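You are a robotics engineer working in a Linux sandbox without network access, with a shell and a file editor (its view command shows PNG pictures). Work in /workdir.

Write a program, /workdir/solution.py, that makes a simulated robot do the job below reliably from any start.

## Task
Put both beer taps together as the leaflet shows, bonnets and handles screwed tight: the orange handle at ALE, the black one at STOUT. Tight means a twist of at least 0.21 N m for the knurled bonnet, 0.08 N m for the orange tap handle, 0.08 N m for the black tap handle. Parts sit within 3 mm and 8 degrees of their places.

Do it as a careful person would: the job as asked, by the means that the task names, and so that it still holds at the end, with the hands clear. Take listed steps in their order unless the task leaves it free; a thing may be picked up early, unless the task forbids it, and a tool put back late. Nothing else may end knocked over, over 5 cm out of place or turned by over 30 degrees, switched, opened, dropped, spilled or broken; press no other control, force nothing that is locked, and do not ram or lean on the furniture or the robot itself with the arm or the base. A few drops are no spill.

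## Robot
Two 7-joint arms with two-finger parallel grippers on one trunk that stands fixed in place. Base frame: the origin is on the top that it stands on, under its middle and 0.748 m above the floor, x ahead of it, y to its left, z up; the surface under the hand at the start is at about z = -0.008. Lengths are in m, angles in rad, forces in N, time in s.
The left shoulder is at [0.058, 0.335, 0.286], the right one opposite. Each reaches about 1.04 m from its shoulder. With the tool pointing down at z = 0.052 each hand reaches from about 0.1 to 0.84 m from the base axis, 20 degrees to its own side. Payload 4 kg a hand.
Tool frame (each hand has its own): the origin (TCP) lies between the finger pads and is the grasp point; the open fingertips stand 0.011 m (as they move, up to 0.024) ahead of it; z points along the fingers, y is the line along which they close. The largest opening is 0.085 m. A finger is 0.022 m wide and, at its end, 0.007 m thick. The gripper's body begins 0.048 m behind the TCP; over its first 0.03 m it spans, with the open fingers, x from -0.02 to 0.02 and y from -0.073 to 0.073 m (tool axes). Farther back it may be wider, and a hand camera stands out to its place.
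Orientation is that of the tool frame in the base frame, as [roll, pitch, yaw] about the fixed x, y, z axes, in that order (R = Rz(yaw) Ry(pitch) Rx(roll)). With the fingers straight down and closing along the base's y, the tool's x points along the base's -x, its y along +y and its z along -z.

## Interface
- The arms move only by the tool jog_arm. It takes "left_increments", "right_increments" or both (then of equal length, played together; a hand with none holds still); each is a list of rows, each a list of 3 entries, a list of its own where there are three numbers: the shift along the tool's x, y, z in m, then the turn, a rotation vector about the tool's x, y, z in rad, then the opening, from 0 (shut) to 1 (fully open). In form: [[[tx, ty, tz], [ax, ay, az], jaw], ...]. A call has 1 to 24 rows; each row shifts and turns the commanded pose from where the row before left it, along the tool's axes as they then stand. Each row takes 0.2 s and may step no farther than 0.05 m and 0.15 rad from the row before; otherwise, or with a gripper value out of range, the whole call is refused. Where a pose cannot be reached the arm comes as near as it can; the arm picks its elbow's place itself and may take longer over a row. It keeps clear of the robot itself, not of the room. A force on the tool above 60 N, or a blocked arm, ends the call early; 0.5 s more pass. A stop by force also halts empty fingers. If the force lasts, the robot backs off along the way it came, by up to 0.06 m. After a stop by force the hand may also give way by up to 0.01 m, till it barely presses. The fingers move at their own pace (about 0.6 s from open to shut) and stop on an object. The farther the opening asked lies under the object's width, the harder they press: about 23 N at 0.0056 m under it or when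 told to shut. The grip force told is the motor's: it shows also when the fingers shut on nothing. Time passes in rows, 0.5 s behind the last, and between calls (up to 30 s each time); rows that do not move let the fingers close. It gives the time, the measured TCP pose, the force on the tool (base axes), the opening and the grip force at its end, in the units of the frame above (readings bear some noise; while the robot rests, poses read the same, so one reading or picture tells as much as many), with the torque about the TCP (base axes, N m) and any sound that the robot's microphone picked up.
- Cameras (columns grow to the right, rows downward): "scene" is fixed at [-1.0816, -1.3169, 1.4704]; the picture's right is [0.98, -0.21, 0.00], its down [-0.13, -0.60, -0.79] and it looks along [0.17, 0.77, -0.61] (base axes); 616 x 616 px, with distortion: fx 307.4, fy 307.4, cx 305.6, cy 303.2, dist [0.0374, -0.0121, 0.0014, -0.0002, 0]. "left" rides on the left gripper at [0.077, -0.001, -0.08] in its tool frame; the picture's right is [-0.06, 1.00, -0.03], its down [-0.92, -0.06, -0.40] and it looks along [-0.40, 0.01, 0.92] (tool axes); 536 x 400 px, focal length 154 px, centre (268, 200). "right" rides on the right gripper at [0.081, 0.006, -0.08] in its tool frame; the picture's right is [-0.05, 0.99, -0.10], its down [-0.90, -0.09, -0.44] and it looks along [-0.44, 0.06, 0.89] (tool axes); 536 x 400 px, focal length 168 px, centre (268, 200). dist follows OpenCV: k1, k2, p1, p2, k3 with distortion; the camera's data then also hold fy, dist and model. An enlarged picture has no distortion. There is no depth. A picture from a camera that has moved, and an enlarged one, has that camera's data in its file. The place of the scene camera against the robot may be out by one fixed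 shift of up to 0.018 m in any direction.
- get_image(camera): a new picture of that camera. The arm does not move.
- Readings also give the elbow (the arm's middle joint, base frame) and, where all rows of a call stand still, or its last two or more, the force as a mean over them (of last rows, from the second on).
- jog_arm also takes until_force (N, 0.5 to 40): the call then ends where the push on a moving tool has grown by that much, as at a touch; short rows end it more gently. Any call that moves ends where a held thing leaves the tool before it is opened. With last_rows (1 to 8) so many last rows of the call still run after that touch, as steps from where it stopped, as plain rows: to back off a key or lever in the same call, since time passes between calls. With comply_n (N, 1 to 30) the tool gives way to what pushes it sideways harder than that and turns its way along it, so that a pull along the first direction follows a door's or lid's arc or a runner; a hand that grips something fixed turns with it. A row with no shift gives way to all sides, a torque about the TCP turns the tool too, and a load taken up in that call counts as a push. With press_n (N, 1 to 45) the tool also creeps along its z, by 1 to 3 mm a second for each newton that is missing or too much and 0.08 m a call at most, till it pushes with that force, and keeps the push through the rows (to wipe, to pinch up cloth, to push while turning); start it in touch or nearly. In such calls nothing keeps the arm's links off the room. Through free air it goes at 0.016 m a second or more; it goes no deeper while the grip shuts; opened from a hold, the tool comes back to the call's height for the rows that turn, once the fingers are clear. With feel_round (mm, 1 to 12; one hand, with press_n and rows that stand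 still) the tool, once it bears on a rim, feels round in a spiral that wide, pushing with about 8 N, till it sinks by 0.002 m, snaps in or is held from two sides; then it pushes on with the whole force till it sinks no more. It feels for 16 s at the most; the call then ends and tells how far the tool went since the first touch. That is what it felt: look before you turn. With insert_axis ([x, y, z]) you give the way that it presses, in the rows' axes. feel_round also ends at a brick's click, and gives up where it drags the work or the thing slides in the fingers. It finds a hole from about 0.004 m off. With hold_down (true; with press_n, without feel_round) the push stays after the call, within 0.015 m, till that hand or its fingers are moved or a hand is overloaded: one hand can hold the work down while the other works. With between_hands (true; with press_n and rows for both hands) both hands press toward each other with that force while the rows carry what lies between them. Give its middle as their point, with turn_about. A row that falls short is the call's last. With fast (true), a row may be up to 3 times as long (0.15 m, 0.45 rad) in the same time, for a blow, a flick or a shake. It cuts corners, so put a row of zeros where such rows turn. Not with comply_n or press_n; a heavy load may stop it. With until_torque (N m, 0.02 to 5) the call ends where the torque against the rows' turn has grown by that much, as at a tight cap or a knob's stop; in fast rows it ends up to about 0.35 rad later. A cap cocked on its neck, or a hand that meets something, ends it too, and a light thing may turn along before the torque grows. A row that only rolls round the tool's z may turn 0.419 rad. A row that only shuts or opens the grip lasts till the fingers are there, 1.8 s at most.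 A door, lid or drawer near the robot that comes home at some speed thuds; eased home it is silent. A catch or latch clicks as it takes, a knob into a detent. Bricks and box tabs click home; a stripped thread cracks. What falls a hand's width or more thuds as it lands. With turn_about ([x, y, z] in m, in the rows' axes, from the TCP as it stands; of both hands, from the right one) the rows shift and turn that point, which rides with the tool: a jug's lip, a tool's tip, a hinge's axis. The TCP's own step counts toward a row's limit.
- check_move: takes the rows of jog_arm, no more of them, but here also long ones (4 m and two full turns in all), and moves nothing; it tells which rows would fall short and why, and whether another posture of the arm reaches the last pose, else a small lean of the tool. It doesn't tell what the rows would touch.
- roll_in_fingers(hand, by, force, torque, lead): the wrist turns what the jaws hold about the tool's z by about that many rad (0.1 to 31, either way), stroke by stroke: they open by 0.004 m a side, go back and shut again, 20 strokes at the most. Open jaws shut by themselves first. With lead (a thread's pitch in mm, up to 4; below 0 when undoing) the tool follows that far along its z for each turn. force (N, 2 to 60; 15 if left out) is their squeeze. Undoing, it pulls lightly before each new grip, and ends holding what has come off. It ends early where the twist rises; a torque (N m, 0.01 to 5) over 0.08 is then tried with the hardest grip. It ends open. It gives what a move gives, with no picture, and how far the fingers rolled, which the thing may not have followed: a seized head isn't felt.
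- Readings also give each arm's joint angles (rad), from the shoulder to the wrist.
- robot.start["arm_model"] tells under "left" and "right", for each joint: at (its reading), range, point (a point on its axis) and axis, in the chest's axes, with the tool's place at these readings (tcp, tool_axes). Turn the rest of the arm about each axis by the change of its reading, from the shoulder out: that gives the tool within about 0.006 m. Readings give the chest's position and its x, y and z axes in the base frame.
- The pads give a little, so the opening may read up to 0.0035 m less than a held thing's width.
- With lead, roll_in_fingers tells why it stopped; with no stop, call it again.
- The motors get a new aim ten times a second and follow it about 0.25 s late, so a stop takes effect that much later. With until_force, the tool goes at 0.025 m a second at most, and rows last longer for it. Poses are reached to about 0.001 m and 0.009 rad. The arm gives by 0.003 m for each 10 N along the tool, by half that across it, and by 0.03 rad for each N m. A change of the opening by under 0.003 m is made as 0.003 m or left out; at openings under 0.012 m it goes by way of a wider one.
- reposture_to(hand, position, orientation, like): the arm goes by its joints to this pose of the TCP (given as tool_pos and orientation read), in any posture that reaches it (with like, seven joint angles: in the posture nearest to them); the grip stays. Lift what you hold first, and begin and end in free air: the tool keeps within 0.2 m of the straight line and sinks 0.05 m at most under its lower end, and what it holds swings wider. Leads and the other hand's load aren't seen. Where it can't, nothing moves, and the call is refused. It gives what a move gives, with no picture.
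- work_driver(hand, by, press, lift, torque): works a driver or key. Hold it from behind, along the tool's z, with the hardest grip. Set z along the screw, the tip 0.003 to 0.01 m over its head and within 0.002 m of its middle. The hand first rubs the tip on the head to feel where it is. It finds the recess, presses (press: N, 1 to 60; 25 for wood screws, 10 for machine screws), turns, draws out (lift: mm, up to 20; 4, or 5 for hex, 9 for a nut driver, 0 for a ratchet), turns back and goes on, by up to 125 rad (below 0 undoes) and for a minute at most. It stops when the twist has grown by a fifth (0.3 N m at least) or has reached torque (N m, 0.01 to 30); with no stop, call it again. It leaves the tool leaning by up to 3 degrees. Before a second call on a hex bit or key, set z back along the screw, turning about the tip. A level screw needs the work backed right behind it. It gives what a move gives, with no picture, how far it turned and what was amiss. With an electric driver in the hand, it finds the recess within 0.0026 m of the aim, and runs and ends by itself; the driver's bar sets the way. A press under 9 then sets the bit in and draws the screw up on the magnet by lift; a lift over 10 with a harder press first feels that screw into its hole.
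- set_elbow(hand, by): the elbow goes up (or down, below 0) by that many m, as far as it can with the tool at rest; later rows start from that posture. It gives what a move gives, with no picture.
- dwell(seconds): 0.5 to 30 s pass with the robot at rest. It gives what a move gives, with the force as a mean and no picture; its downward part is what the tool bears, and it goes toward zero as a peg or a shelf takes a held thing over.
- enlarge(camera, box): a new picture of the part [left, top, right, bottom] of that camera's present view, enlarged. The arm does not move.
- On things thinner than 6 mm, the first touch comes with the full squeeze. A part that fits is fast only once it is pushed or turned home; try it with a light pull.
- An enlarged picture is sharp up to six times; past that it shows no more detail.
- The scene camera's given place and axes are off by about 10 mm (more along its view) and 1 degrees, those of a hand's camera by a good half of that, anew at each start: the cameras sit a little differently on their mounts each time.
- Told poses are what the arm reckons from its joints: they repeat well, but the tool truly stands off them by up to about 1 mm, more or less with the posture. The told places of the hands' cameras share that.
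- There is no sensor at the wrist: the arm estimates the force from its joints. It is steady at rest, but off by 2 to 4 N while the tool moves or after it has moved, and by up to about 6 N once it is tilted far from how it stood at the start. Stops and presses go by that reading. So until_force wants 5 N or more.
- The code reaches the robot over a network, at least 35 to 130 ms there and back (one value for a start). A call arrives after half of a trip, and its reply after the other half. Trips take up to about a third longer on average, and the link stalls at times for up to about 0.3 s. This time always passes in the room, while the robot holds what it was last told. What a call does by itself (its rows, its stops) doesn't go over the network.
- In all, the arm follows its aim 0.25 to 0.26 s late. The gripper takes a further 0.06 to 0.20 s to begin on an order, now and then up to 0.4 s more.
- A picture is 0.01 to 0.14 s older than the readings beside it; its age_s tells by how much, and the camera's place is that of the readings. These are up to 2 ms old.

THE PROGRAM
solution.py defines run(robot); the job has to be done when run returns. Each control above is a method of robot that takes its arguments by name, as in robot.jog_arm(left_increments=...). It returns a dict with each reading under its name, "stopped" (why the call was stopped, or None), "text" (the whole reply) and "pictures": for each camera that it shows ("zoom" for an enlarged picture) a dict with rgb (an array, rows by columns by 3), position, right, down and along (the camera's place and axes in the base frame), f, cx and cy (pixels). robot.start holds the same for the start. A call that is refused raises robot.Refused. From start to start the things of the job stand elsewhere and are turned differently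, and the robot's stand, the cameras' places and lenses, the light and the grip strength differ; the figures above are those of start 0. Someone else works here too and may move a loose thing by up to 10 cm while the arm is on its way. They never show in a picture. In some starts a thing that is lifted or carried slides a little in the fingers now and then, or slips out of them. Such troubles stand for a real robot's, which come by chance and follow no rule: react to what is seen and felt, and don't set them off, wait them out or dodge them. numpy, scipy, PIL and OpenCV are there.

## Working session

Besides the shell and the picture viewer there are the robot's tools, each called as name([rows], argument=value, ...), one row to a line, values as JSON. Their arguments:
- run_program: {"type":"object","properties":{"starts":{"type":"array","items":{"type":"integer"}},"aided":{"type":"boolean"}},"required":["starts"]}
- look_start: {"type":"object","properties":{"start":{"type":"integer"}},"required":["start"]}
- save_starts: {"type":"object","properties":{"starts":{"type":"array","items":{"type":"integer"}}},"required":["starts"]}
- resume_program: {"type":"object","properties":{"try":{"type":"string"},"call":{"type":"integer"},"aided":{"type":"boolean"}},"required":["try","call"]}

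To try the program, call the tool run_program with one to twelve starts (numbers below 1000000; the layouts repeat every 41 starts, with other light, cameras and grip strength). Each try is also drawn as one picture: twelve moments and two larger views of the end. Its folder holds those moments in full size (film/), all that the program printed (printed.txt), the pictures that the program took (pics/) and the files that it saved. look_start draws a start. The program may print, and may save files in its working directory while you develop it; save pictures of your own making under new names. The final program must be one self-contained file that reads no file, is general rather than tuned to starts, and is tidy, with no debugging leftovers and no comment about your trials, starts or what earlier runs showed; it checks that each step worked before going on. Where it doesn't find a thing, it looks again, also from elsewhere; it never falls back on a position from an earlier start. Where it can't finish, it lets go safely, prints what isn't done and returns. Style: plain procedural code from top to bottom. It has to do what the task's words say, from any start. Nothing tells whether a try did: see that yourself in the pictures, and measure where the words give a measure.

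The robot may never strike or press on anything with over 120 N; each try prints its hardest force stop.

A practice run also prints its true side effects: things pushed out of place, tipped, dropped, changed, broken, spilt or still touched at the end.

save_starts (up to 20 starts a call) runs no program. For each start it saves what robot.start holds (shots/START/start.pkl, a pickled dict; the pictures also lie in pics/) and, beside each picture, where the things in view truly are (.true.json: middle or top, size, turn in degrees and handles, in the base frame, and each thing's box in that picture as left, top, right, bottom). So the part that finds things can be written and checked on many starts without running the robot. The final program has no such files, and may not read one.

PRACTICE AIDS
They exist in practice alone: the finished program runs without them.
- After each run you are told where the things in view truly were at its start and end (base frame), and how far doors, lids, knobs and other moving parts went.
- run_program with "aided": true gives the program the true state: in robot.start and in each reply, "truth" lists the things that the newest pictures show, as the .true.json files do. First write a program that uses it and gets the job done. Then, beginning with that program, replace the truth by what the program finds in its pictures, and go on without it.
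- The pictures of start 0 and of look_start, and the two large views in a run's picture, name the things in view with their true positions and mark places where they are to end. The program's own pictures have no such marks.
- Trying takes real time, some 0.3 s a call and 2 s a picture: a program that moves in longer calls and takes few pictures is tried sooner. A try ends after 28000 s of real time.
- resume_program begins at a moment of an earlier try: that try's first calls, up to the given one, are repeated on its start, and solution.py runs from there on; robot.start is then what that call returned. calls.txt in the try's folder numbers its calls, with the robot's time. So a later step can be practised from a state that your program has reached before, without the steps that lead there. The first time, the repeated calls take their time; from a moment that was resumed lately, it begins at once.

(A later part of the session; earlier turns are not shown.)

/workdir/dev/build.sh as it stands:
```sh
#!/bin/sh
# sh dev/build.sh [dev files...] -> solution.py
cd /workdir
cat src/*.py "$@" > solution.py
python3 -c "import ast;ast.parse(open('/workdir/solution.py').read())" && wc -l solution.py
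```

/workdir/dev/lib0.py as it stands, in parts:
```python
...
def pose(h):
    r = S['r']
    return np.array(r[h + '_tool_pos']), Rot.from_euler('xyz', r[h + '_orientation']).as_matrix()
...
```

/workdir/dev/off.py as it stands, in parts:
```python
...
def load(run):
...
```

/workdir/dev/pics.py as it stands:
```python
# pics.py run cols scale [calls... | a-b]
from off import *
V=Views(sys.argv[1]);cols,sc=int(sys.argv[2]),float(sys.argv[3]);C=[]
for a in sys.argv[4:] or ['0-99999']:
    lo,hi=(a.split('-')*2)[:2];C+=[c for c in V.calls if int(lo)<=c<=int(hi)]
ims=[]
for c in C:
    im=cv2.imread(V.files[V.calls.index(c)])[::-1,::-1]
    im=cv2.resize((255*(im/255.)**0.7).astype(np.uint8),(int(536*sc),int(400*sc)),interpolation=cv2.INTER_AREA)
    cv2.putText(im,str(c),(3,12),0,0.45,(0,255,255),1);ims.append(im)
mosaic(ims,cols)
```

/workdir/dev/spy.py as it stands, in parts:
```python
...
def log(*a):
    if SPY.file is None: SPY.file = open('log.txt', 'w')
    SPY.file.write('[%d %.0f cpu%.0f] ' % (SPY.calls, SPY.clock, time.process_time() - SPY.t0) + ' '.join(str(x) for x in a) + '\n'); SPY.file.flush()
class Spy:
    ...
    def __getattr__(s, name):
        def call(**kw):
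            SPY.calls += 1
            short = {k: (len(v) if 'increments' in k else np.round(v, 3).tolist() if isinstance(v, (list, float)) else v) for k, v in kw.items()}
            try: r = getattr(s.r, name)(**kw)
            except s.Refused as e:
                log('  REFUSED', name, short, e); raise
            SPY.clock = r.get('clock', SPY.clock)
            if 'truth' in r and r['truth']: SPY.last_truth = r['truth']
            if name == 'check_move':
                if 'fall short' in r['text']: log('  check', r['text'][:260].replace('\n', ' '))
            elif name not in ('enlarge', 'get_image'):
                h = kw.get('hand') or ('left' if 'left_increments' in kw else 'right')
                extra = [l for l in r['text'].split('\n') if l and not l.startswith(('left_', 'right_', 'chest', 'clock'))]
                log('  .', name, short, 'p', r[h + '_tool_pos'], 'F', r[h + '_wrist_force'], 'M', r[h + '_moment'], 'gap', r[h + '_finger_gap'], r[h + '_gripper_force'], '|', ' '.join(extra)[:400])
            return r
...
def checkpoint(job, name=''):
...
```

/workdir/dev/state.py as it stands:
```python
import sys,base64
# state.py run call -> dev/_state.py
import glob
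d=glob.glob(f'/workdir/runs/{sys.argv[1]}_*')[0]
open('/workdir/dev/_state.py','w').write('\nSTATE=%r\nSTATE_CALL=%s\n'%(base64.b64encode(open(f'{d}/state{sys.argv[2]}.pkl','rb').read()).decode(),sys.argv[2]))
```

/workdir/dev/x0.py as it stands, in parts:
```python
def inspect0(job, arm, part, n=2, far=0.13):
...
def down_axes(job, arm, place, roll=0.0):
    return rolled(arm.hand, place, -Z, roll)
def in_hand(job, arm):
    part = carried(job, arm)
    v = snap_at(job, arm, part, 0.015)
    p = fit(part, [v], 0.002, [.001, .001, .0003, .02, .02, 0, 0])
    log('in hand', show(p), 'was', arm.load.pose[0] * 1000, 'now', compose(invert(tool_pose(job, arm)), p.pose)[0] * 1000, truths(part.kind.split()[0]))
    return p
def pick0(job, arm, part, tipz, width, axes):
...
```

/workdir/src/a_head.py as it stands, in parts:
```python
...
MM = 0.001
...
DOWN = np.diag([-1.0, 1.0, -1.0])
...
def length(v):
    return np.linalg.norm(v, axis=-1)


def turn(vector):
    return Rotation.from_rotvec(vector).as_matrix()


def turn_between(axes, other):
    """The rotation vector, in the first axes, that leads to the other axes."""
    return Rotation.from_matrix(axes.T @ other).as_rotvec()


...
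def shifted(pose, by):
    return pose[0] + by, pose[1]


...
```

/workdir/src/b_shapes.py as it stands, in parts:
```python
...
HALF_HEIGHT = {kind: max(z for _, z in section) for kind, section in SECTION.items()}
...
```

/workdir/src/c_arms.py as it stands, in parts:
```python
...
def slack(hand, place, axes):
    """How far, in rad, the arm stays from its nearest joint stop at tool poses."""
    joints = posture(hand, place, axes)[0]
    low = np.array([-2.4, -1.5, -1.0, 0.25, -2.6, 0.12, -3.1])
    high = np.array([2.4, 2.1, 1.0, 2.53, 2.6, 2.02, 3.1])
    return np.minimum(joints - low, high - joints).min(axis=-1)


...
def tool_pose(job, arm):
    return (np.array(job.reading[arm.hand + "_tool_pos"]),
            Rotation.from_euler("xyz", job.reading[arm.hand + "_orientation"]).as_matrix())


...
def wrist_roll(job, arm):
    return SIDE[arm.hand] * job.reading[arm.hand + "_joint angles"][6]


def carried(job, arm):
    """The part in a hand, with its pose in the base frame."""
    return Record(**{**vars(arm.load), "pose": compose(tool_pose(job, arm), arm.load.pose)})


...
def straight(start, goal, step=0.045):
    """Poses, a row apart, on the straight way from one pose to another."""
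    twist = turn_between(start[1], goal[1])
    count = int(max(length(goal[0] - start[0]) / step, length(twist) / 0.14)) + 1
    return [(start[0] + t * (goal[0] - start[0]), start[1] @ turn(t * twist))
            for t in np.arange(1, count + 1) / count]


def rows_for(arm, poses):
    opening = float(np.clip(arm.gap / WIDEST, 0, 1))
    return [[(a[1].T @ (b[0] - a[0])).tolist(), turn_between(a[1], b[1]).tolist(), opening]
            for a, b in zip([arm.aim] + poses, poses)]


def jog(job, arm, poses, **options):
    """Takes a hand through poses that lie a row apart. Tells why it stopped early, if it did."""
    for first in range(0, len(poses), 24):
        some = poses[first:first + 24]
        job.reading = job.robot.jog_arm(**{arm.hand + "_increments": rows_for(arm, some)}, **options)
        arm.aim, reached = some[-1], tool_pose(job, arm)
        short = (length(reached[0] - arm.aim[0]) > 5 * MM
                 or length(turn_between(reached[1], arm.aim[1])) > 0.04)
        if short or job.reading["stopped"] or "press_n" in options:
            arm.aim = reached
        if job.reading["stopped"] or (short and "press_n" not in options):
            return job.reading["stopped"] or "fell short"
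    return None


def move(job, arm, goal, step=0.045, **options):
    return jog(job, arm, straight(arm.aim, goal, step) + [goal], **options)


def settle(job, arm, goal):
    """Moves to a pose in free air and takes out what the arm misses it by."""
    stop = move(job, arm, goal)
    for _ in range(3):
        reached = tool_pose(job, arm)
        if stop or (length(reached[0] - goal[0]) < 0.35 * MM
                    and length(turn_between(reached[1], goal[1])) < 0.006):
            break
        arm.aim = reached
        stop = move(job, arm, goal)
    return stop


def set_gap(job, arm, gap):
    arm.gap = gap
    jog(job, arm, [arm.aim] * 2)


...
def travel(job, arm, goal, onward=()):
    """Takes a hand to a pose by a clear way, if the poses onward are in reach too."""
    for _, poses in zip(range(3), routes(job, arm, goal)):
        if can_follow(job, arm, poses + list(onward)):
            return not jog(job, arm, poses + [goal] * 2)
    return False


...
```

resume_program(try="010_start0", call=62, aided=true)

```text
start 0: the program ran to its end; ended at 146 s after 39 calls; force stops 0; side effects: none; picture: runs/011_start0/film.png
truly, at the start (base frame, m): tap lever middle [0.409, 0.261, 0.029], turned 68.0 degrees; bearing washer middle [0.357, 0.292, 0.02], turned -117.0 degrees; brass collar middle [0.294, 0.327, -0.003], turned 1.0 degrees; tap lever middle [0.374, -0.293, 0.029], turned 78.0 degrees; bearing washer middle [0.317, -0.271, 0.02], turned -116.0 degrees; brass collar middle [0.344, -0.057, -0.003], turned -145.0 degrees; knurled bonnet middle [0.185, 0.22, 0.0], turned -23.0 degrees; orange tap handle middle [0.503, -0.368, 0.004], turned -4.0 degrees; black tap handle middle [0.444, 0.143, 0.004], turned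 -170.0 degrees; tap leaflet middle [0.571, -0.06, 0.126], turned -97.0 degrees; drying board middle [0.364, 0.23, 0.007], turned -112.0 degrees; drying board middle [0.335, -0.331, 0.007], turned -102.0 degrees
truly, at the end (base frame, m): tap lever middle [0.409, 0.261, 0.029], turned 68.0 degrees; bearing washer middle [0.357, 0.292, 0.02], turned -117.0 degrees; brass collar middle [0.294, 0.327, -0.003], turned 1.0 degrees; tap lever middle [0.254, -0.115, 0.085], turned 82.0 degrees; bearing washer middle [0.317, -0.271, 0.02], turned -116.0 degrees; brass collar middle [0.344, -0.057, -0.003], turned -145.0 degrees; knurled bonnet middle [0.185, 0.22, 0.0], turned -23.0 degrees; orange tap handle middle [0.503, -0.368, 0.004], turned -4.0 degrees; knurled bonnet middle [0.151, -0.272, 0.0], turned -36.0 degrees; black tap handle middle [0.444, 0.143, 0.004], turned -170.0 degrees; drying board middle [0.335, -0.331, 0.007], turned -102.0 degrees; tap leaflet middle [0.571, -0.06, 0.126], turned -97.0 degrees
```

```bash
cd /workdir; d=$(ls -d runs/* | tail -1); echo $d; sed 's/right joints allow.*\]//' $d/log.txt | cut -c1-330; python3 dev/pics.py 11 4 0.7
```

```text
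runs/011_start0
[64 98 cpu0]   . jog_arm {'right_increments': 19} p [0.3185, -0.3042, 0.0966] F [0.6, 1.4, 0.0] M [-0.15, 0.17, 0.11] gap 0.0852 0.1 | 
[67 100 cpu1]   . jog_arm {'right_increments': 7} p [0.3572, -0.2139, 0.1089] F [0.6, 0.9, 0.9] M [-0.01, 0.13, -0.02] gap 0.0852 0.0 | 
[68 100 cpu1] True lever p [ 373.4 -293.3   27.9] z [0.004 0.    1.   ] yaw -12.0 size 0.996 score 0.57 seen 2.0 [('tap lever', [0.409, 0.261, 0.029], 68.0, 0), ('tap lever', [0.374, -0.293, 0.029], 78.0, 0)]
[70 107 cpu1]   . jog_arm {'right_increments': 24} p [0.3693, -0.2731, 0.1129] F [0.4, -1.0, 2.5] M [0.21, 0.12, 0.12] gap 0.0237 0.2 | 
[71 109 cpu1]   . jog_arm {'right_increments': 11} p [0.3731, -0.2933, 0.1146] F [-1.5, 2.6, 1.2] M [-0.36, -0.24, -0.01] gap 0.0237 0.1 | 
[71 109 cpu1] travel True
[72 111 cpu1]   . jog_arm {'right_increments': 3} p [0.3724, -0.293, 0.0644] F [-0.5, 0.3, 1.2] M [0.16, -0.18, -0.05] gap 0.0237 0.0 | 
[73 112 cpu1]   . jog_arm {'right_increments': 2} p [0.374, -0.2934, 0.0645] F [-0.9, -0.4, 1.4] M [0.21, -0.16, -0.07] gap 0.0237 0.1 | 
[74 113 cpu1]   . jog_arm {'right_increments': 2} p [0.3735, -0.2933, 0.0637] F [-1.4, -0.3, 0.7] M [0.24, -0.22, -0.1] gap 0.0237 0.0 | 
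[75 114 cpu1]   . jog_arm {'right_increments': 2} p [0.3735, -0.2933, 0.0637] F [-1.4, -0.4, 0.8] M [0.23, -0.21, -0.09] gap 0.0081 22.9 | 
[76 116 cpu1]   . jog_arm {'right_increments': 6} p [0.3732, -0.2931, 0.1037] F [-0.4, -0.3, 1.4] M [0.16, -0.08, -0.04] gap 0.0081 22.9 | 
[77 116 cpu1] in hand lever p [ 373.1 -293.3   67.9] z [ 0.001 -0.003  1.   ] yaw -12.0 size 0.996 score 0.42 seen 0.8 was [-0.017  -0.0625 35.7605] now [-0.0591 -0.2023 35.7558] [('tap lever', [0.409, 0.261, 0.029], 68.0, 0), ('tap lever', [0.373, -0.293, 0.069], 78.0, 0)]
[79 119 cpu1]   . jog_arm {'right_increments': 10} p [0.2537, -0.1145, 0.1715] F [0.1, 2.3, -0.4] M [-0.27, 0.02, 0.05] gap 0.0081 22.2 | 
[79 119 cpu1] True
[80 120 cpu1]   . jog_arm {'right_increments': 2} p [0.2531, -0.1139, 0.1521] F [-1.7, 0.7, 2.4] M [0.06, -0.24, 0.11] gap 0.0081 22.8 | 
[81 121 cpu1]   . jog_arm {'right_increments': 2} p [0.2541, -0.1146, 0.1523] F [-1.7, 0.0, 1.4] M [0.13, -0.22, 0.09] gap 0.0081 22.3 | 
[82 122 cpu1]   . jog_arm {'right_increments': 2} p [0.2541, -0.1142, 0.1509] F [-1.3, -0.3, 0.2] M [0.15, -0.17, 0.02] gap 0.0081 23.0 | 
[83 123 cpu1]   . jog_arm {'right_increments': 2} p [0.2531, -0.1142, 0.1518] F [-0.9, -0.3, 0.5] M [0.17, -0.09, 0.04] gap 0.0081 22.0 | 
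[84 123 cpu1] in hand lever p [ 253.4 -114.4  116.1] z [-0.004  0.001  1.   ] yaw -4.4 size 0.996 score 0.45 seen 0.8 was [-0.017  -0.0625 35.7605] now [-0.2614 -0.0622 35.7469] [('tap lever', [0.409, 0.261, 0.029], 68.0, 0), ('tap lever', [0.254, -0.114, 0.117], 86.0, 0)]
[84 123 cpu1] CHECKPOINT 84 
[85 128 cpu1]   . jog_arm {'right_increments': 22, 'until_force': 6} p [0.2535, -0.1142, 0.1204] F [0.4, -0.1, 1.2] M [0.18, -0.02, -0.01] gap 0.0081 22.7 |  stopped in row 19 (right hand): the force on the tool changed by as much as was asked; the commanded pose now lies on the row's line, as far along as the tool got
[85 128 cpu1] stopped in row 19 (right hand): the force on the tool changed by as much as was asked; the commanded pose now lies on the row's line, as far along as the tool got
[85 128 cpu1] depth of tang end under neck top 26.439468960614875
[86 128 cpu1] in hand lever p [ 253.5 -114.4   84.6] z [-0.002  0.004  1.   ] yaw -4.4 size 0.996 score 0.43 seen 0.8 was [-0.017  -0.0625 35.7605] now [ 0.0453 -0.0504 35.7777] [('tap lever', [0.409, 0.261, 0.029], 68.0, 0), ('tap lever', [0.254, -0.114, 0.085], 86.0, 0)]
[87 130 cpu1]   . jog_arm {'right_increments': 6, 'press_n': 6} p [0.2537, -0.1138, 0.1204] F [0.0, -0.9, 6.8] M [0.13, -0.01, -0.02] gap 0.0081 22.7 | 
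[87 130 cpu1] depth 26.439362551505667
[88 132 cpu1]   . jog_arm {'right_increments': 3, 'press_n': 6} p [0.2539, -0.1137, 0.1202] F [-0.4, -1.1, 5.9] M [-0.08, -0.04, 0.09] gap 0.0081 23.0 | 
[88 132 cpu1] w 0.12 depth 26.63890904321428
[89 133 cpu1]   . jog_arm {'right_increments': 4, 'press_n': 6} p [0.254, -0.1139, 0.1201] F [-1.1, -0.4, 3.3] M [0.04, -0.07, 0.15] gap 0.0081 22.7 | 
[89 133 cpu1] w -0.12 depth 26.73873505710346
[90 135 cpu1]   . jog_arm {'right_increments': 5, 'press_n': 6} p [0.2537, -0.114, 0.1196] F [-0.2, 0.4, 5.5] M [-0.09, 0.01, 0.1] gap 0.0075 23.4 | 
[90 135 cpu1] w 0.25 depth 27.239362551505664
[91 136 cpu1]   . jog_arm {'right_increments': 6, 'press_n': 6} p [0.2539, -0.1145, 0.1194] F [-0.5, 0.8, 5.5] M [-0.17, 0.08, -0.17] gap 0.0081 23.4 | 
[91 136 cpu1] w -0.25 depth 27.439946858877434
[92 138 cpu1]   . jog_arm {'right_increments': 4, 'press_n': 6} p [0.2533, -0.1143, 0.1193] F [-0.1, -0.6, 4.5] M [-0.04, 0.06, -0.03] gap 0.0081 22.9 | 
[92 138 cpu1] w 0 depth 27.539673020372675
[93 138 cpu1] in hand lever p [ 254.3 -114.7   83.7] z [0.012 0.002 1.   ] yaw -4.1 size 0.996 score 0.43 seen 0.8 was [-0.017  -0.0625 35.7605] now [-0.947  -0.2407 35.5574] [('tap lever', [0.409, 0.261, 0.029], 68.0, 0), ('tap lever', [0.254, -0.115, 0.085], 82.0, 0)]
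[94 139 cpu1]   . jog_arm {'right_increments': 2} p [0.2533, -0.1143, 0.1181] F [0.4, 1.1, 0.6] M [-0.12, 0.14, -0.08] gap 0.0249 0.0 | 
[95 141 cpu1]   . jog_arm {'right_increments': 3} p [0.2533, -0.114, 0.1676] F [1.5, -1.5, 0.6] M [0.34, 0.16, -0.09] gap 0.0249 0.0 | 
[97 144 cpu1]   . jog_arm {'right_increments': 10} p [0.3082, -0.1033, 0.1502] F [-1.0, -0.1, 0.5] M [0.13, -0.24, 0.13] gap 0.0249 0.1 | 
[100 146 cpu2]   . jog_arm {'right_increments': 7} p [0.2652, -0.1824, 0.1503] F [0.4, 0.3, 0.3] M [0.01, 0.14, -0.11] gap 0.0249 0.0 | 
[101 146 cpu2] True lever p [ 253.3 -114.4   84.7] z [-0.001  0.001  1.   ] yaw -4.2 size 0.996 score 0.62 seen 1.9 [('tap lever', [0.409, 0.261, 0.029], 68.0, 0), ('tap lever', [0.254, -0.115, 0.085], 82.0, 0)]
[101 146 cpu2] CHECKPOINT 101 end
```

View /workdir/v.png

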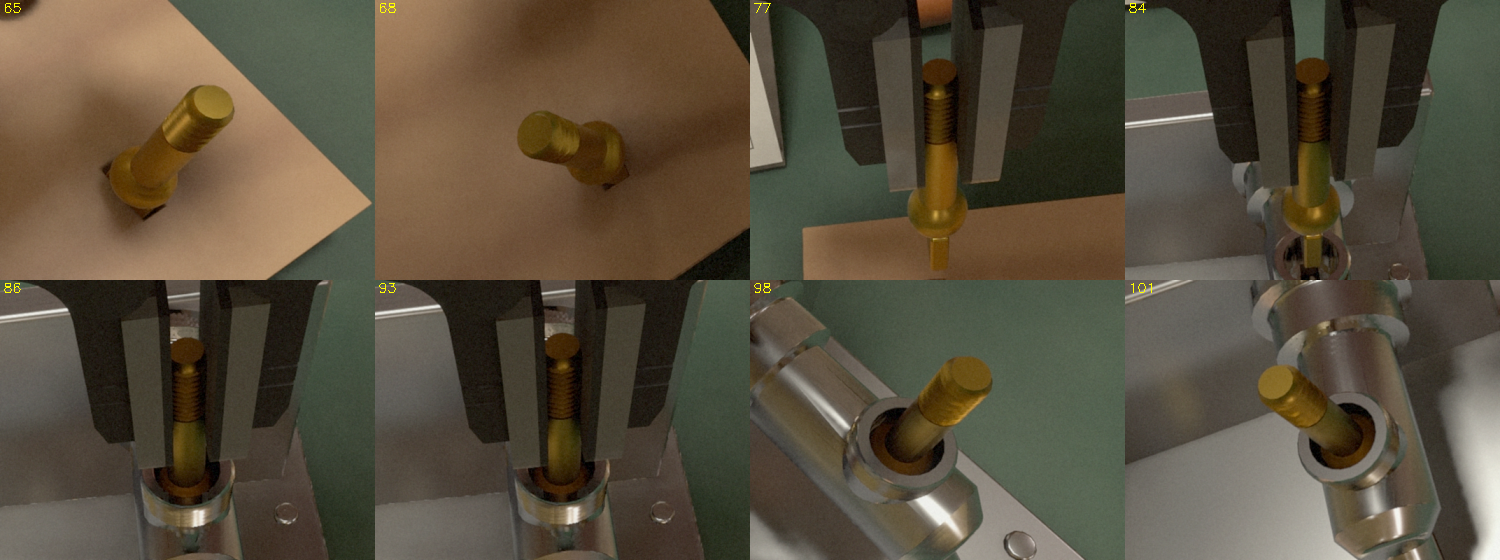

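```bash
cd /workdir; cat >> dev/x0.py <<'E'
def over_stem(job, arm, neck, axes, above=0.003):
    h = HALF_HEIGHT[arm.load.kind] * arm.load.size
    goal = neck.pose[0] + (0.034 + above + h) * Z - axes @ arm.load.pose[0], axes
    log(travel(job, arm, shifted(goal, 0.02 * Z)))
    move(job, arm, goal, 0.005)
    log('miss', (tool_pose(job, arm)[0] - goal[0]) * 1000)
    in_hand(job, arm)
    return goal
def height(job, arm, neck):
    log('middle over neck', (carried(job, arm).pose[0] - neck.pose[0]) * 1000)
E
cat > dev/e3.py <<'E'
def test(job):
    arm = job.arms['right']; size = 0.996 * MM
    job.things.append(job.lever)
    neck = arm.necks[1]
    part = Record(kind='washer', pose=(np.array([0.317, -0.271, 0.02]), np.eye(3)), size=size)
    inspect0(job, arm, part)
    axes = turn(np.radians(-30) * Z) @ DOWN
    pick0(job, arm, part, -0.003, 0.0196, axes)
    goal = over_stem(job, arm, neck, DOWN)
    log(move(job, arm, shifted(goal, -0.04 * Z), 0.002, until_force=6))
    height(job, arm, neck); in_hand(job, arm)
    part = carried(job, arm); arm.load = None
    set_gap(job, arm, 0.035)
    move(job, arm, shifted(arm.aim, 0.06 * Z))
    inspect0(job, arm, part)
    part = Record(kind='bonnet', pose=(np.array([0.151, -0.272, 0.0005]), np.eye(3)), size=size)
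    inspect0(job, arm, part)
    log('slack', [slack('right', part.pose[0] + 0.02 * Z, turn(a * Z) @ DOWN).round(2) for a in np.arange(0, 6.3, .5)])
    arm2 = job.arms['left']
    part2 = Record(kind='bonnet', pose=(np.array([0.185, 0.22, 0.0005]), np.eye(3)), size=size)
    log('slack', [slack('left', part2.pose[0] + 0.02 * Z, turn(a * Z) @ DOWN).round(2) for a in np.arange(0, 6.3, .5)])
    inspect0(job, arm, part2)
    pick0(job, arm, part2, -0.0035, 0.029, down_axes(job, arm, part2.pose[0], 0))
    goal = over_stem(job, arm, neck, down_axes(job, arm, neck.pose[0], 2.0))
    checkpoint(job)
    log(move(job, arm, shifted(goal, -0.05 * Z), 0.002, until_force=6))
    height(job, arm, neck); in_hand(job, arm)
E
python3 dev/state.py 011 101; sh dev/build.sh dev/spy.py dev/_state.py dev/x0.py dev/e3.py; tail -2 runs/011_start0/calls.txt
cat > dev/log.sh <<'E'
# log.sh run [from-call] [to-call] [width]
d=$(ls -d /workdir/runs/$1* | head -1)
awk -v a=${2:-0} -v b=${3:-99999} '{n=substr($1,2)+0; if (substr($1,1,1)!="[" || (n>=a && n<=b)) print}' $d/log.txt | sed -E 's/(left|right) joints allow[^]]*\]//g; s/_increments//g; s/the force on the tool changed by as much as was asked.*/TOUCH/' | cut -c1-${4:-330}
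E
```

```text
922 solution.py
100 146.2 s jog_arm
101 146.4 s enlarge
```

resume_program(try="011_start0", call=101, aided=true)

```text
start 0: the program ran to its end; ended at 219 s after 56 calls; force stops 0; side effects: tap bonnet is still touched; picture: runs/012_start0/film.png
truly, at the start (base frame, m): tap lever middle [0.409, 0.261, 0.029], turned 68.0 degrees; bearing washer middle [0.357, 0.292, 0.02], turned -117.0 degrees; brass collar middle [0.294, 0.327, -0.003], turned 1.0 degrees; tap lever middle [0.374, -0.293, 0.029], turned 78.0 degrees; bearing washer middle [0.317, -0.271, 0.02], turned -116.0 degrees; brass collar middle [0.344, -0.057, -0.003], turned -145.0 degrees; knurled bonnet middle [0.185, 0.22, 0.0], turned -23.0 degrees; orange tap handle middle [0.503, -0.368, 0.004], turned -4.0 degrees; black tap handle middle [0.444, 0.143, 0.004], turned -170.0 degrees; tap leaflet middle [0.571, -0.06, 0.126], turned -97.0 degrees; drying board middle [0.364, 0.23, 0.007], turned -112.0 degrees; drying board middle [0.335, -0.331, 0.007], turned -102.0 degrees
truly, at the end (base frame, m):
```

```bash
cd /workdir; sh dev/log.sh 012 | grep -v "jog_arm {'right': [0-9]*} "; python3 dev/pics.py 12 5 0.55
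```

```text
[107 155 cpu1] True washer p [ 316.8 -271.3   19.5] z [0.001 0.001 1.   ] yaw 0.0 size 0.996 score 0.84 seen 2.0 [('bearing washer', [0.317, -0.271, 0.02], -116.0, 0)]
[109 157 cpu1] travel True
[115 164 cpu1] in hand washer p [ 316.3 -271.3   59.9] z [-0.002  0.005  1.   ] yaw -0.1 size 0.996 score 0.62 seen 1.0 was [-0.1675  0.182  21.2666] now [-0.2098  0.054  21.1276] [('bearing washer', [0.316, -0.271, 0.06], -116.0, 0)]
[117 168 cpu1] True
[118 169 cpu1] miss [-1.6868 -0.0549  0.2638]
[119 169 cpu1] in hand washer p [ 252.  -114.6  120.8] z [-0.001 -0.003  1.   ] yaw 30.3 size 0.996 score 0.56 seen 1.0 was [-0.1675  0.182  21.2666] now [-0.198  -0.2167 21.2636] [('bearing washer', [0.252, -0.115, 0.121], -86.0, 0)]
[120 171 cpu1]   . jog_arm {'right': 22, 'until_force': 6} p [0.2516, -0.1137, 0.1383] F [0.0, -0.7, 2.8] M [0.35, 0.06, 0.06] gap 0.0195 23.2 |  stopped in row 4 (right hand): TOUCH
[120 171 cpu1] stopped in row 4 (right hand): TOUCH
[120 171 cpu1] middle over neck [-1.8466  0.6812 35.9545]
[121 171 cpu1] in hand washer p [ 251.7 -113.8  117.1] z [-0.007 -0.004  1.   ] yaw 30.3 size 0.996 score 0.58 seen 1.0 was [-0.1675  0.182  21.2666] now [-0.0934 -0.1325 21.1904] [('bearing washer', [0.252, -0.114, 0.118], -86.0, 0)]
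[129 179 cpu2] True washer p [ 252.  -113.9  115.9] z [-0.003 -0.006  1.   ] yaw 30.3 size 0.996 score 0.21 seen 2.0 [('bearing washer', [0.252, -0.114, 0.118], -86.0, 0)]
[135 185 cpu2] True bonnet p [ 150.4 -272.6    0.4] z [0.027 0.005 1.   ] yaw 0.0 size 0.996 score 0.66 seen 2.0 [('knurled bonnet', [0.151, -0.272, 0.0], -36.0, 0)]
[135 185 cpu2] slack [np.float64(-0.54), np.float64(-0.54), np.float64(-0.54), np.float64(-0.54), np.float64(-0.54), np.float64(-0.54), np.float64(-0.54), np.float64(-0.54), np.float64(-0.54), np.float64(-0.54), np.float64(-0.54), np.float64(-0.54), np.float64(-0.54)]
[135 185 cpu2] slack [np.float64(-0.54), np.float64(-0.54), np.float64(-0.54), np.float64(-0.54), np.float64(-0.54), np.float64(-0.54), np.float64(-0.54), np.float64(-0.54), np.float64(-0.54), np.float64(-0.54), np.float64(-0.54), np.float64(-0.54), np.float64(-0.54)]
[141 193 cpu4] True bonnet p [184.5 220.4  -0.4] z [-0.017  0.026  0.999] yaw 0.0 size 0.996 score 0.59 seen 2.0 [('knurled bonnet', [0.151, -0.272, 0.0], -36.0, 0)]
[143 197 cpu4] travel True
[150 205 cpu4] in hand bonnet p [184.3 220.6  40.7] z [0.008 0.022 1.   ] yaw 0.0 size 0.996 score 0.69 seen 1.0 was [ 0.1286 -0.0123 19.5561] now [ 0.1651 -0.2026 18.8824] [('knurled bonnet', [0.151, -0.272, 0.0], -36.0, 0)]
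[153 212 cpu4] True
[154 214 cpu4] miss [ 0.6082 -0.1499 -0.2017]
[155 214 cpu4] in hand bonnet p [ 254.  -114.4  126.9] z [ 0.01  -0.011  1.   ] yaw -143.7 size 0.996 score 0.60 seen 0.9 was [ 0.1286 -0.0123 19.5561] now [-0.0066  0.2161 19.0019] [('knurled bonnet', [0.151, -0.272, 0.0], -36.0, 0)]
[155 214 cpu4] CHECKPOINT 155 
[156 219 cpu4]   . jog_arm {'right': 24, 'until_force': 6} p [0.254, -0.1135, 0.1075] F [-1.2, 0.6, 0.7] M [-0.09, -0.17, 0.16] gap 0.0291 22.5 |  stopped in row 22 (right hand): TOUCH
[156 219 cpu4] stopped in row 22 (right hand): TOUCH
[156 219 cpu4] middle over neck [0.3757 0.4504 6.8651]
[157 219 cpu4] in hand bonnet p [ 253.8 -113.3   88.2] z [ 0.027 -0.001  1.   ] yaw -143.7 size 0.996 score 0.38 seen 1.0 was [ 0.1286 -0.0123 19.5561] now [-0.2955  0.0295 19.2933] [('knurled bonnet', [0.151, -0.272, 0.0], -36.0, 0)]
[157 219 cpu4] CHECKPOINT 157 end
```

View /workdir/v.png

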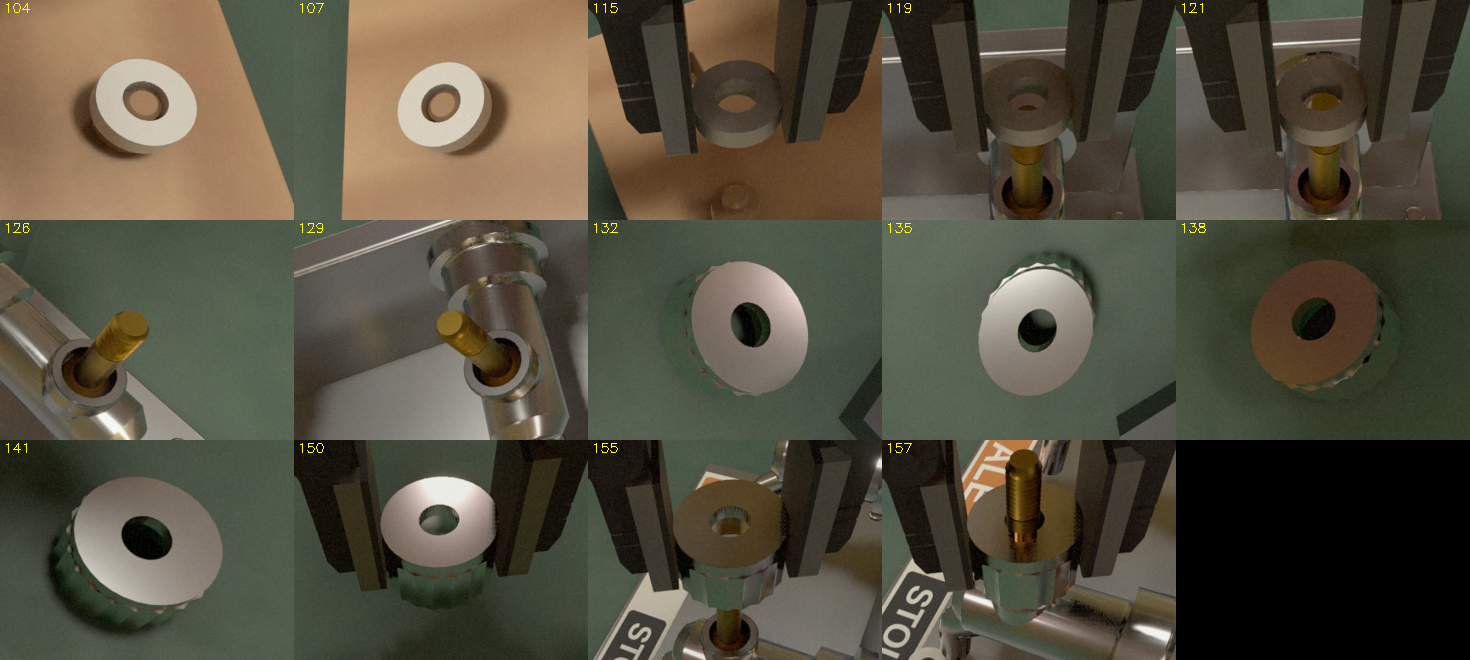

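```bash
cd /workdir; python3 - <<'E'
s=open('/workdir/src/c_arms.py').read()
a=s.index('def jog(');b=s.index('def set_gap')
s=s[:a]+'''def catch_up(job, arm):
    """Takes the hand's measured pose as its aim, after the robot has steered by itself."""
    place, axes = tool_pose(job, arm)
    arm.aim = place, axes if length(turn_between(axes, arm.aim[1])) > 0.012 else arm.aim[1]


def jog(job, arm, poses, **options):
    """Takes a hand through poses that lie a row apart. Tells why it stopped early, if it did."""
    for first in range(0, len(poses), 24):
        some = poses[first:first + 24]
        job.reading = job.robot.jog_arm(**{arm.hand + "_increments": rows_for(arm, some)}, **options)
        arm.aim, reached = some[-1], tool_pose(job, arm)
        short = (length(reached[0] - arm.aim[0]) > 8 * MM
                 or length(turn_between(reached[1], arm.aim[1])) > 0.05)
        if short or job.reading["stopped"] or "press_n" in options:
            catch_up(job, arm)
        if job.reading["stopped"] or (short and "press_n" not in options):
            return job.reading["stopped"] or "fell short"
    return None


def move(job, arm, goal, step=0.045, **options):
    return jog(job, arm, straight(arm.aim, goal, step) + [goal], **options)


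def settle(job, arm, goal, **options):
    """Eases a hand to a pose in free air and takes out what the arm misses it by."""
    for _ in range(4):
        catch_up(job, arm)
        stop = move(job, arm, goal, 0.008, **options)
        if stop or length(tool_pose(job, arm)[0] - goal[0]) < 0.55 * MM:
            break
    return stop


'''+s[b:]
open('/workdir/src/c_arms.py','w').write(s)
s=open('/workdir/dev/x0.py').read()
s=s.replace("move(job, arm, goal, 0.005)","settle(job, arm, goal)")
open('/workdir/dev/x0.py','w').write(s)
s=open('/workdir/dev/spy.py').read()
s=s.replace("if 'truth' in r and r['truth']:","if 'truth' in r:")
open('/workdir/dev/spy.py','w').write(s)
E
cat > dev/e3.py <<'E'
def test(job):
    arm = job.arms['right']; size = 0.996 * MM
    job.things.append(job.lever)
    neck = arm.necks[1]
    part = Record(kind='washer', pose=(np.array([0.317, -0.271, 0.02]), np.eye(3)), size=size)
    inspect0(job, arm, part)
    axes = turn(np.radians(-30) * Z) @ DOWN
    pick0(job, arm, part, -0.003, 0.0196, axes)
    goal = over_stem(job, arm, neck, DOWN)
    checkpoint(job)
    log(move(job, arm, shifted(goal, -0.04 * Z), 0.002, until_force=6))
    height(job, arm, neck); in_hand(job, arm)
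    part = carried(job, arm); arm.load = None
    set_gap(job, arm, 0.035)
    move(job, arm, shifted(arm.aim, 0.06 * Z))
    inspect0(job, arm, part)
    part2 = Record(kind='bonnet', pose=(np.array([0.185, 0.22, 0.0005]), np.eye(3)), size=size)
    inspect0(job, arm, part2)
    pick0(job, arm, part2, -0.0035, 0.029, down_axes(job, arm, part2.pose[0], 0))
    goal = over_stem(job, arm, neck, down_axes(job, arm, neck.pose[0], -2.0))
    checkpoint(job)
    log(move(job, arm, shifted(goal, -0.05 * Z), 0.003, until_force=6))
    height(job, arm, neck); in_hand(job, arm)
    checkpoint(job)
    for k in range(5):
        a = arm.aim
        log(jog(job, arm, [(a[0], a[1] @ turn(0.2 * (i + 1) * Z)) for i in range(4)], press_n=5, until_torque=0.25))
        height(job, arm, neck)
    in_hand(job, arm)
    checkpoint(job)
    job.reading = job.robot.roll_in_fingers(hand='right', by=31, force=20, torque=0.3, lead=1.5)
    catch_up(job, arm)
    height(job, arm, neck); in_hand(job, arm)
E
sh dev/build.sh dev/spy.py dev/_state.py dev/x0.py dev/e3.py
```

```text
931 solution.py
```

resume_program(try="011_start0", call=101, aided=true)

```text
start 0: the program ran to its end; ended at 289 s after 52 calls; force stops 0; side effects: the hand isn't clear of tap lever; picture: runs/013_start0/film.png
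truly, at the start (base frame, m): tap lever middle [0.409, 0.261, 0.029], turned 68.0 degrees; bearing washer middle [0.357, 0.292, 0.02], turned -117.0 degrees; brass collar middle [0.294, 0.327, -0.003], turned 1.0 degrees; tap lever middle [0.374, -0.293, 0.029], turned 78.0 degrees; bearing washer middle [0.317, -0.271, 0.02], turned -116.0 degrees; brass collar middle [0.344, -0.057, -0.003], turned -145.0 degrees; knurled bonnet middle [0.185, 0.22, 0.0], turned -23.0 degrees; orange tap handle middle [0.503, -0.368, 0.004], turned -4.0 degrees; black tap handle middle [0.444, 0.143, 0.004], turned -170.0 degrees; tap leaflet middle [0.571, -0.06, 0.126], turned -97.0 degrees; drying board middle [0.364, 0.23, 0.007], turned -112.0 degrees; drying board middle [0.335, -0.331, 0.007], turned -102.0 degrees
truly, at the end (base frame, m): tap lever middle [0.254, -0.115, 0.085], turned 83.0 degrees; bearing washer middle [0.254, -0.115, 0.084], turned -83.0 degrees; knurled bonnet middle [0.254, -0.115, 0.082], turned 138.0 degrees; orange tap handle middle [0.503, -0.368, 0.004], turned -4.0 degrees; black tap handle middle [0.444, 0.143, 0.004], turned -170.0 degrees; drying board middle [0.335, -0.331, 0.007], turned -102.0 degrees; tap leaflet middle [0.571, -0.06, 0.126], turned -97.0 degrees; drying board middle [0.364, 0.23, 0.007], turned -112.0 degrees
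```

```bash
cd /workdir; sh dev/log.sh 013 0 9999 420| grep -v "jog_arm {'right': [0-9]*} "; python3 dev/pics.py 13 5 0.55 118-999
```

```text
[107 155 cpu1] True washer p [ 316.7 -271.4   19.4] z [ 0.003 -0.     1.   ] yaw 0.0 size 0.996 score 0.82 seen 2.0 [('bearing washer', [0.317, -0.271, 0.02], -116.0, 0)]
[109 158 cpu1] travel True
[113 163 cpu1] in hand washer p [ 316.6 -271.2   59.6] z [0.003 0.006 1.   ] yaw -0.1 size 0.996 score 0.64 seen 0.9 was [ 0.5206 -0.2281 20.9899] now [ 0.5985  0.1794 20.9417] [('bearing washer', [0.317, -0.271, 0.06], -116.0, 0)]
[115 166 cpu1] True
[119 171 cpu1] miss [-0.175   0.735  -0.2594]
[120 171 cpu1] in hand washer p [ 253.6 -113.3  120.4] z [0.002 0.004 1.   ] yaw 29.9 size 0.996 score 0.60 seen 1.0 was [ 0.5206 -0.2281 20.9899] now [ 0.4615 -0.0105 20.9269] [('bearing washer', [0.254, -0.113, 0.121], -86.0, 0)]
[120 171 cpu1] CHECKPOINT 120 
[121 174 cpu1]   . jog_arm {'right': 22, 'until_force': 6} p [0.2546, -0.1129, 0.124] F [-1.9, 0.2, 2.4] M [0.09, -0.33, -0.11] gap 0.0195 22.9 |  stopped in row 12 (right hand): TOUCH
[121 174 cpu1] stopped in row 12 (right hand): TOUCH
[121 174 cpu1] middle over neck [ 0.4659  0.9613 21.9306]
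[122 174 cpu1] in hand washer p [ 254.2 -113.1  103.1] z [0.008 0.009 1.   ] yaw 29.9 size 0.996 score 0.59 seen 1.0 was [ 0.5206 -0.2281 20.9899] now [ 0.3958 -0.1635 20.9402] [('bearing washer', [0.255, -0.113, 0.104], -86.0, 1)]
[126 177 cpu1] False washer p [ 256.9 -113.6   98.6] z [0.025 0.021 0.999] yaw 29.9 size 0.996 score 0.30 seen 1.6 [('bearing washer', [0.254, -0.115, 0.084], -81.0, 0)]
[132 184 cpu2] True bonnet p [184.5 220.4  -0.1] z [-0.021  0.029  0.999] yaw 0.0 size 0.996 score 0.58 seen 2.0 [('knurled bonnet', [0.185, 0.22, 0.0], -23.0, 0), ('knurled bonnet', [0.151, -0.272, 0.0], -36.0, 0)]
[134 188 cpu2] travel True
[139 194 cpu2] in hand bonnet p [184.5 220.9  40.9] z [0.005 0.021 1.   ] yaw 0.0 size 0.996 score 0.69 seen 1.0 was [-0.168   0.0175 20.1676] now [ 0.8214  0.0205 19.7188] [('knurled bonnet', [0.185, 0.22, 0.041], -23.0, 0), ('knurled bonnet', [0.151, -0.272, 0.0], -36.0, 0)]
[141 199 cpu2] True
[142 200 cpu2] miss [ 0.0112 -0.2702 -0.0131]
[143 200 cpu2] in hand bonnet p [ 252.  -114.1  126. ] z [-0.011  0.005  1.   ] yaw 85.3 size 0.996 score 0.56 seen 1.0 was [-0.168   0.0175 20.1676] now [ 1.6494 -0.1018 20.6897] [('knurled bonnet', [0.253, -0.115, 0.125], 58.0, 1), ('knurled bonnet', [0.151, -0.272, 0.0], -36.0, 0)]
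[143 200 cpu2] CHECKPOINT 143 
[144 204 cpu2]   . jog_arm {'right': 18, 'until_force': 6} p [0.2538, -0.1147, 0.1072] F [1.9, 0.1, 0.7] M [-0.02, 0.17, -0.08] gap 0.0288 22.2 |  stopped in row 15 (right hand): TOUCH
[144 204 cpu2] stopped in row 15 (right hand): TOUCH
[144 204 cpu2] middle over neck [ 0.3853 -0.6705  5.954 ]
[145 204 cpu2] in hand bonnet p [ 252.7 -114.2   86.5] z [-0.022 -0.003  1.   ] yaw 85.3 size 0.996 score 0.51 seen 0.9 was [-0.168   0.0175 20.1676] now [ 1.3148  0.2599 20.7391] [('knurled bonnet', [0.254, -0.115, 0.086], 58.0, 0), ('knurled bonnet', [0.151, -0.272, 0.0], -36.0, 0)]
[145 204 cpu2] CHECKPOINT 145 
[146 207 cpu2]   . jog_arm {'right': 4, 'press_n': 5, 'until_torque': 0.25} p [0.2538, -0.1148, 0.107] F [-1.0, -0.4, 4.1] M [0.04, 0.0, 0.05] gap 0.0288 23.0 | 
[146 207 cpu2] None
[146 207 cpu2] middle over neck [ 0.2432 -0.8661  5.7537]
[147 209 cpu2]   . jog_arm {'right': 4, 'press_n': 5, 'until_torque': 0.25} p [0.2538, -0.1148, 0.1067] F [-0.1, 0.3, 4.9] M [-0.03, 0.34, 0.06] gap 0.0288 23.2 | 
[147 209 cpu2] None
[147 209 cpu2] middle over neck [ 0.0955 -0.8614  5.4535]
[148 212 cpu2]   . jog_arm {'right': 4, 'press_n': 5, 'until_torque': 0.25} p [0.2538, -0.1146, 0.1064] F [0.5, 0.5, 4.4] M [0.05, -0.02, 0.03] gap 0.0288 23.1 | 
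[148 212 cpu2] None
[148 212 cpu2] middle over neck [-0.022  -0.5702  5.1533]
[149 213 cpu2]   . jog_arm {'right': 4, 'press_n': 5, 'until_torque': 0.25} p [0.2537, -0.1145, 0.1062] F [-1.6, -0.6, 3.7] M [0.22, 0.0, 0.01] gap 0.0288 23.1 | 
[149 213 cpu2] None
[149 213 cpu2] middle over neck [ 0.0114 -0.3514  4.9522]
[150 215 cpu2]   . jog_arm {'right': 4, 'press_n': 5, 'until_torque': 0.25} p [0.2538, -0.1144, 0.106] F [-1.3, -0.7, 3.0] M [0.11, -0.14, 0.06] gap 0.0288 23.0 | 
[150 215 cpu2] None
[150 215 cpu2] middle over neck [ 0.0735 -0.1947  4.7523]
[151 215 cpu3] in hand bonnet p [ 254.  -115.5   85.4] z [ 0.002 -0.006  1.   ] yaw -144.0 size 0.996 score 0.51 seen 0.9 was [-0.168   0.0175 20.1676] now [ 1.0021  0.1702 20.6294] [('knurled bonnet', [0.254, -0.115, 0.085], -171.0, 0), ('knurled bonnet', [0.151, -0.272, 0.0], -36.0, 0)]
[151 215 cpu3] CHECKPOINT 151 
[152 289 cpu3]   . roll_in_fingers {'hand': 'right', 'by': 31, 'force': 20, 'torque': 0.3, 'lead': 1.5} p [0.2538, -0.1146, 0.1021] F [0.3, 2.0, 1.8] M [-0.07, 0.05, -0.04] gap 0.0444 0.2 | fingers rolled: 14.242 strokes: 7
[152 289 cpu3] middle over neck [ 0.1335 -0.4018  0.8522]
[153 289 cpu3] in hand bonnet p [ 253.2 -115.1   82. ] z [-0.004 -0.009  1.   ] yaw 168.0 size 0.996 score 0.55 seen 1.0 was [-0.168   0.0175 20.1676] now [ 0.5463  0.3002 20.1302] [('knurled bonnet', [0.254, -0.115, 0.082], 138.0, 0), ('knurled bonnet', [0.151, -0.272, 0.0], -36.0, 0)]
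[153 289 cpu3] CHECKPOINT 153 end
```

View /workdir/v.png

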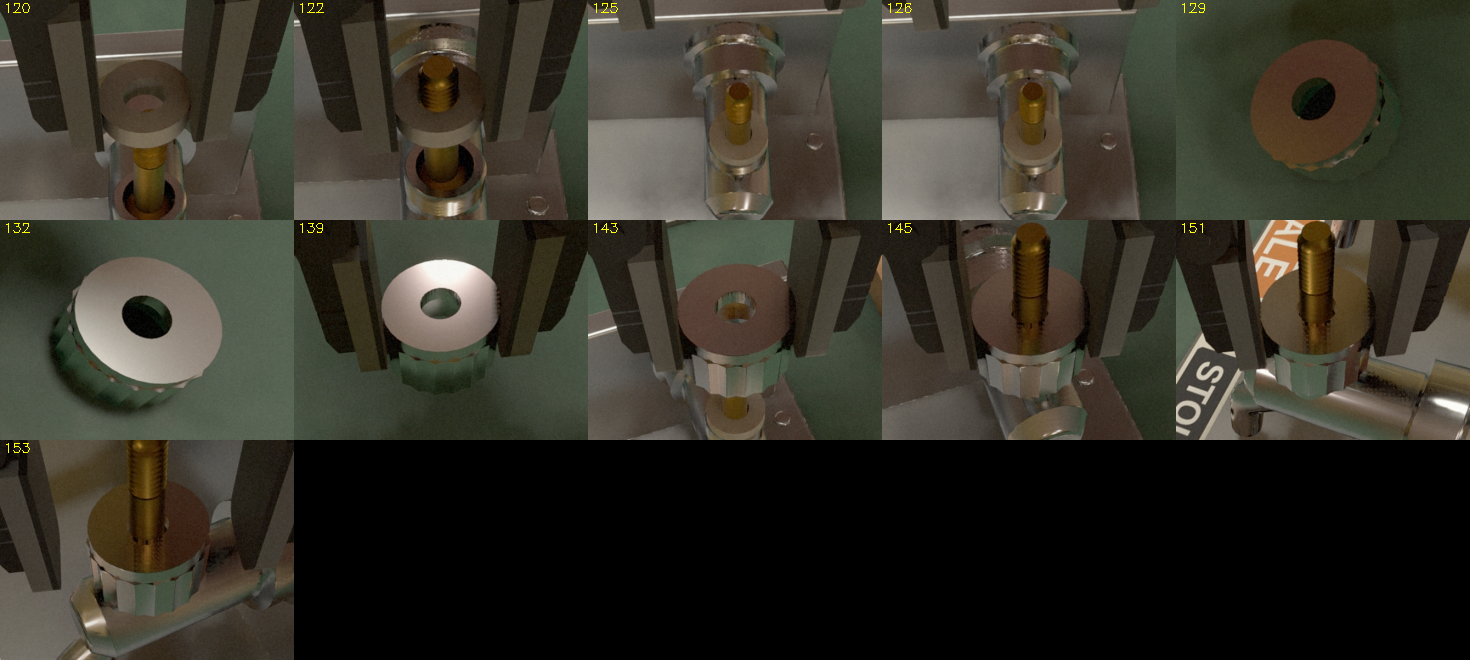

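```bash
cd /workdir; grep roll_in runs/013_start0/log.txt; tail -4 runs/013_start0/calls.txt; ls runs/013_start0
cat > dev/e4.py <<'E'
def test(job):
    arm = job.arms['right']; size = 0.996 * MM
    neck = arm.necks[1]
    for k in range(2):
        job.reading = job.robot.roll_in_fingers(hand='right', by=31, force=20, torque=0.3, lead=2)
        log(job.reading['text'], {k: v for k, v in job.reading.items() if not k.startswith(('left', 'right', 'text', 'truth', 'chest'))})
        catch_up(job, arm)
        height(job, arm, neck); in_hand(job, arm)
    checkpoint(job)
    arm.gap = 0.04
    travel(job, arm, (arm.aim[0], arm.aim[1]))
    a = arm.aim; r = wrist_roll(job, arm); log('roll', r)
    set_gap(job, arm, 0)
    for i in range(12):
        jog(job, arm, [(a[0], a[1] @ turn(0.03 * (i + 1) * Z))] * 3)
    in_hand(job, arm)
E
python3 dev/state.py 013 153; sh dev/build.sh dev/spy.py dev/_state.py dev/x0.py dev/e4.py
```

```text
[152 289 cpu3]   . roll_in_fingers {'hand': 'right', 'by': 31, 'force': 20, 'torque': 0.3, 'lead': 1.5} p [0.2538, -0.1146, 0.1021] F [0.3, 2.0, 1.8] M [-0.07, 0.05, -0.04] gap 0.0444 0.2 | fingers rolled: 14.242 strokes: 7
150 215.3 s jog_arm
151 215.4 s enlarge
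152 288.7 s roll_in_fingers
153 288.8 s enlarge
calls.txt
film
film.png
log.txt
pics
printed.txt
solution.py
state120.pkl
state143.pkl
state145.pkl
state151.pkl
state153.pkl
views.pkl
914 solution.py
```

resume_program(try="013_start0", call=153, aided=true)

```text
start 0: the program ran to its end; ended at 341 s after 20 calls; force stops 0; side effects: tap bonnet is still touched; picture: runs/014_start0/film.png
truly, at the start (base frame, m): tap lever middle [0.409, 0.261, 0.029], turned 68.0 degrees; bearing washer middle [0.357, 0.292, 0.02], turned -117.0 degrees; brass collar middle [0.294, 0.327, -0.003], turned 1.0 degrees; tap lever middle [0.374, -0.293, 0.029], turned 78.0 degrees; bearing washer middle [0.317, -0.271, 0.02], turned -116.0 degrees; brass collar middle [0.344, -0.057, -0.003], turned -145.0 degrees; knurled bonnet middle [0.185, 0.22, 0.0], turned -23.0 degrees; orange tap handle middle [0.503, -0.368, 0.004], turned -4.0 degrees; black tap handle middle [0.444, 0.143, 0.004], turned -170.0 degrees; tap leaflet middle [0.571, -0.06, 0.126], turned -97.0 degrees; drying board middle [0.364, 0.23, 0.007], turned -112.0 degrees; drying board middle [0.335, -0.331, 0.007], turned -102.0 degrees
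truly, at the end (base frame, m): brass collar middle [0.294, 0.327, -0.003], turned 1.0 degrees; tap lever middle [0.254, -0.115, 0.085], turned 83.0 degrees; bearing washer middle [0.254, -0.115, 0.084], turned -86.0 degrees; knurled bonnet middle [0.254, -0.115, 0.082], turned 137.0 degrees; orange tap handle middle [0.503, -0.368, 0.004], turned -4.0 degrees; black tap handle middle [0.444, 0.143, 0.004], turned -170.0 degrees; drying board middle [0.335, -0.331, 0.007], turned -102.0 degrees; tap leaflet middle [0.571, -0.06, 0.126], turned -97.0 degrees; drying board middle [0.364, 0.23, 0.007], turned -112.0 degrees
```

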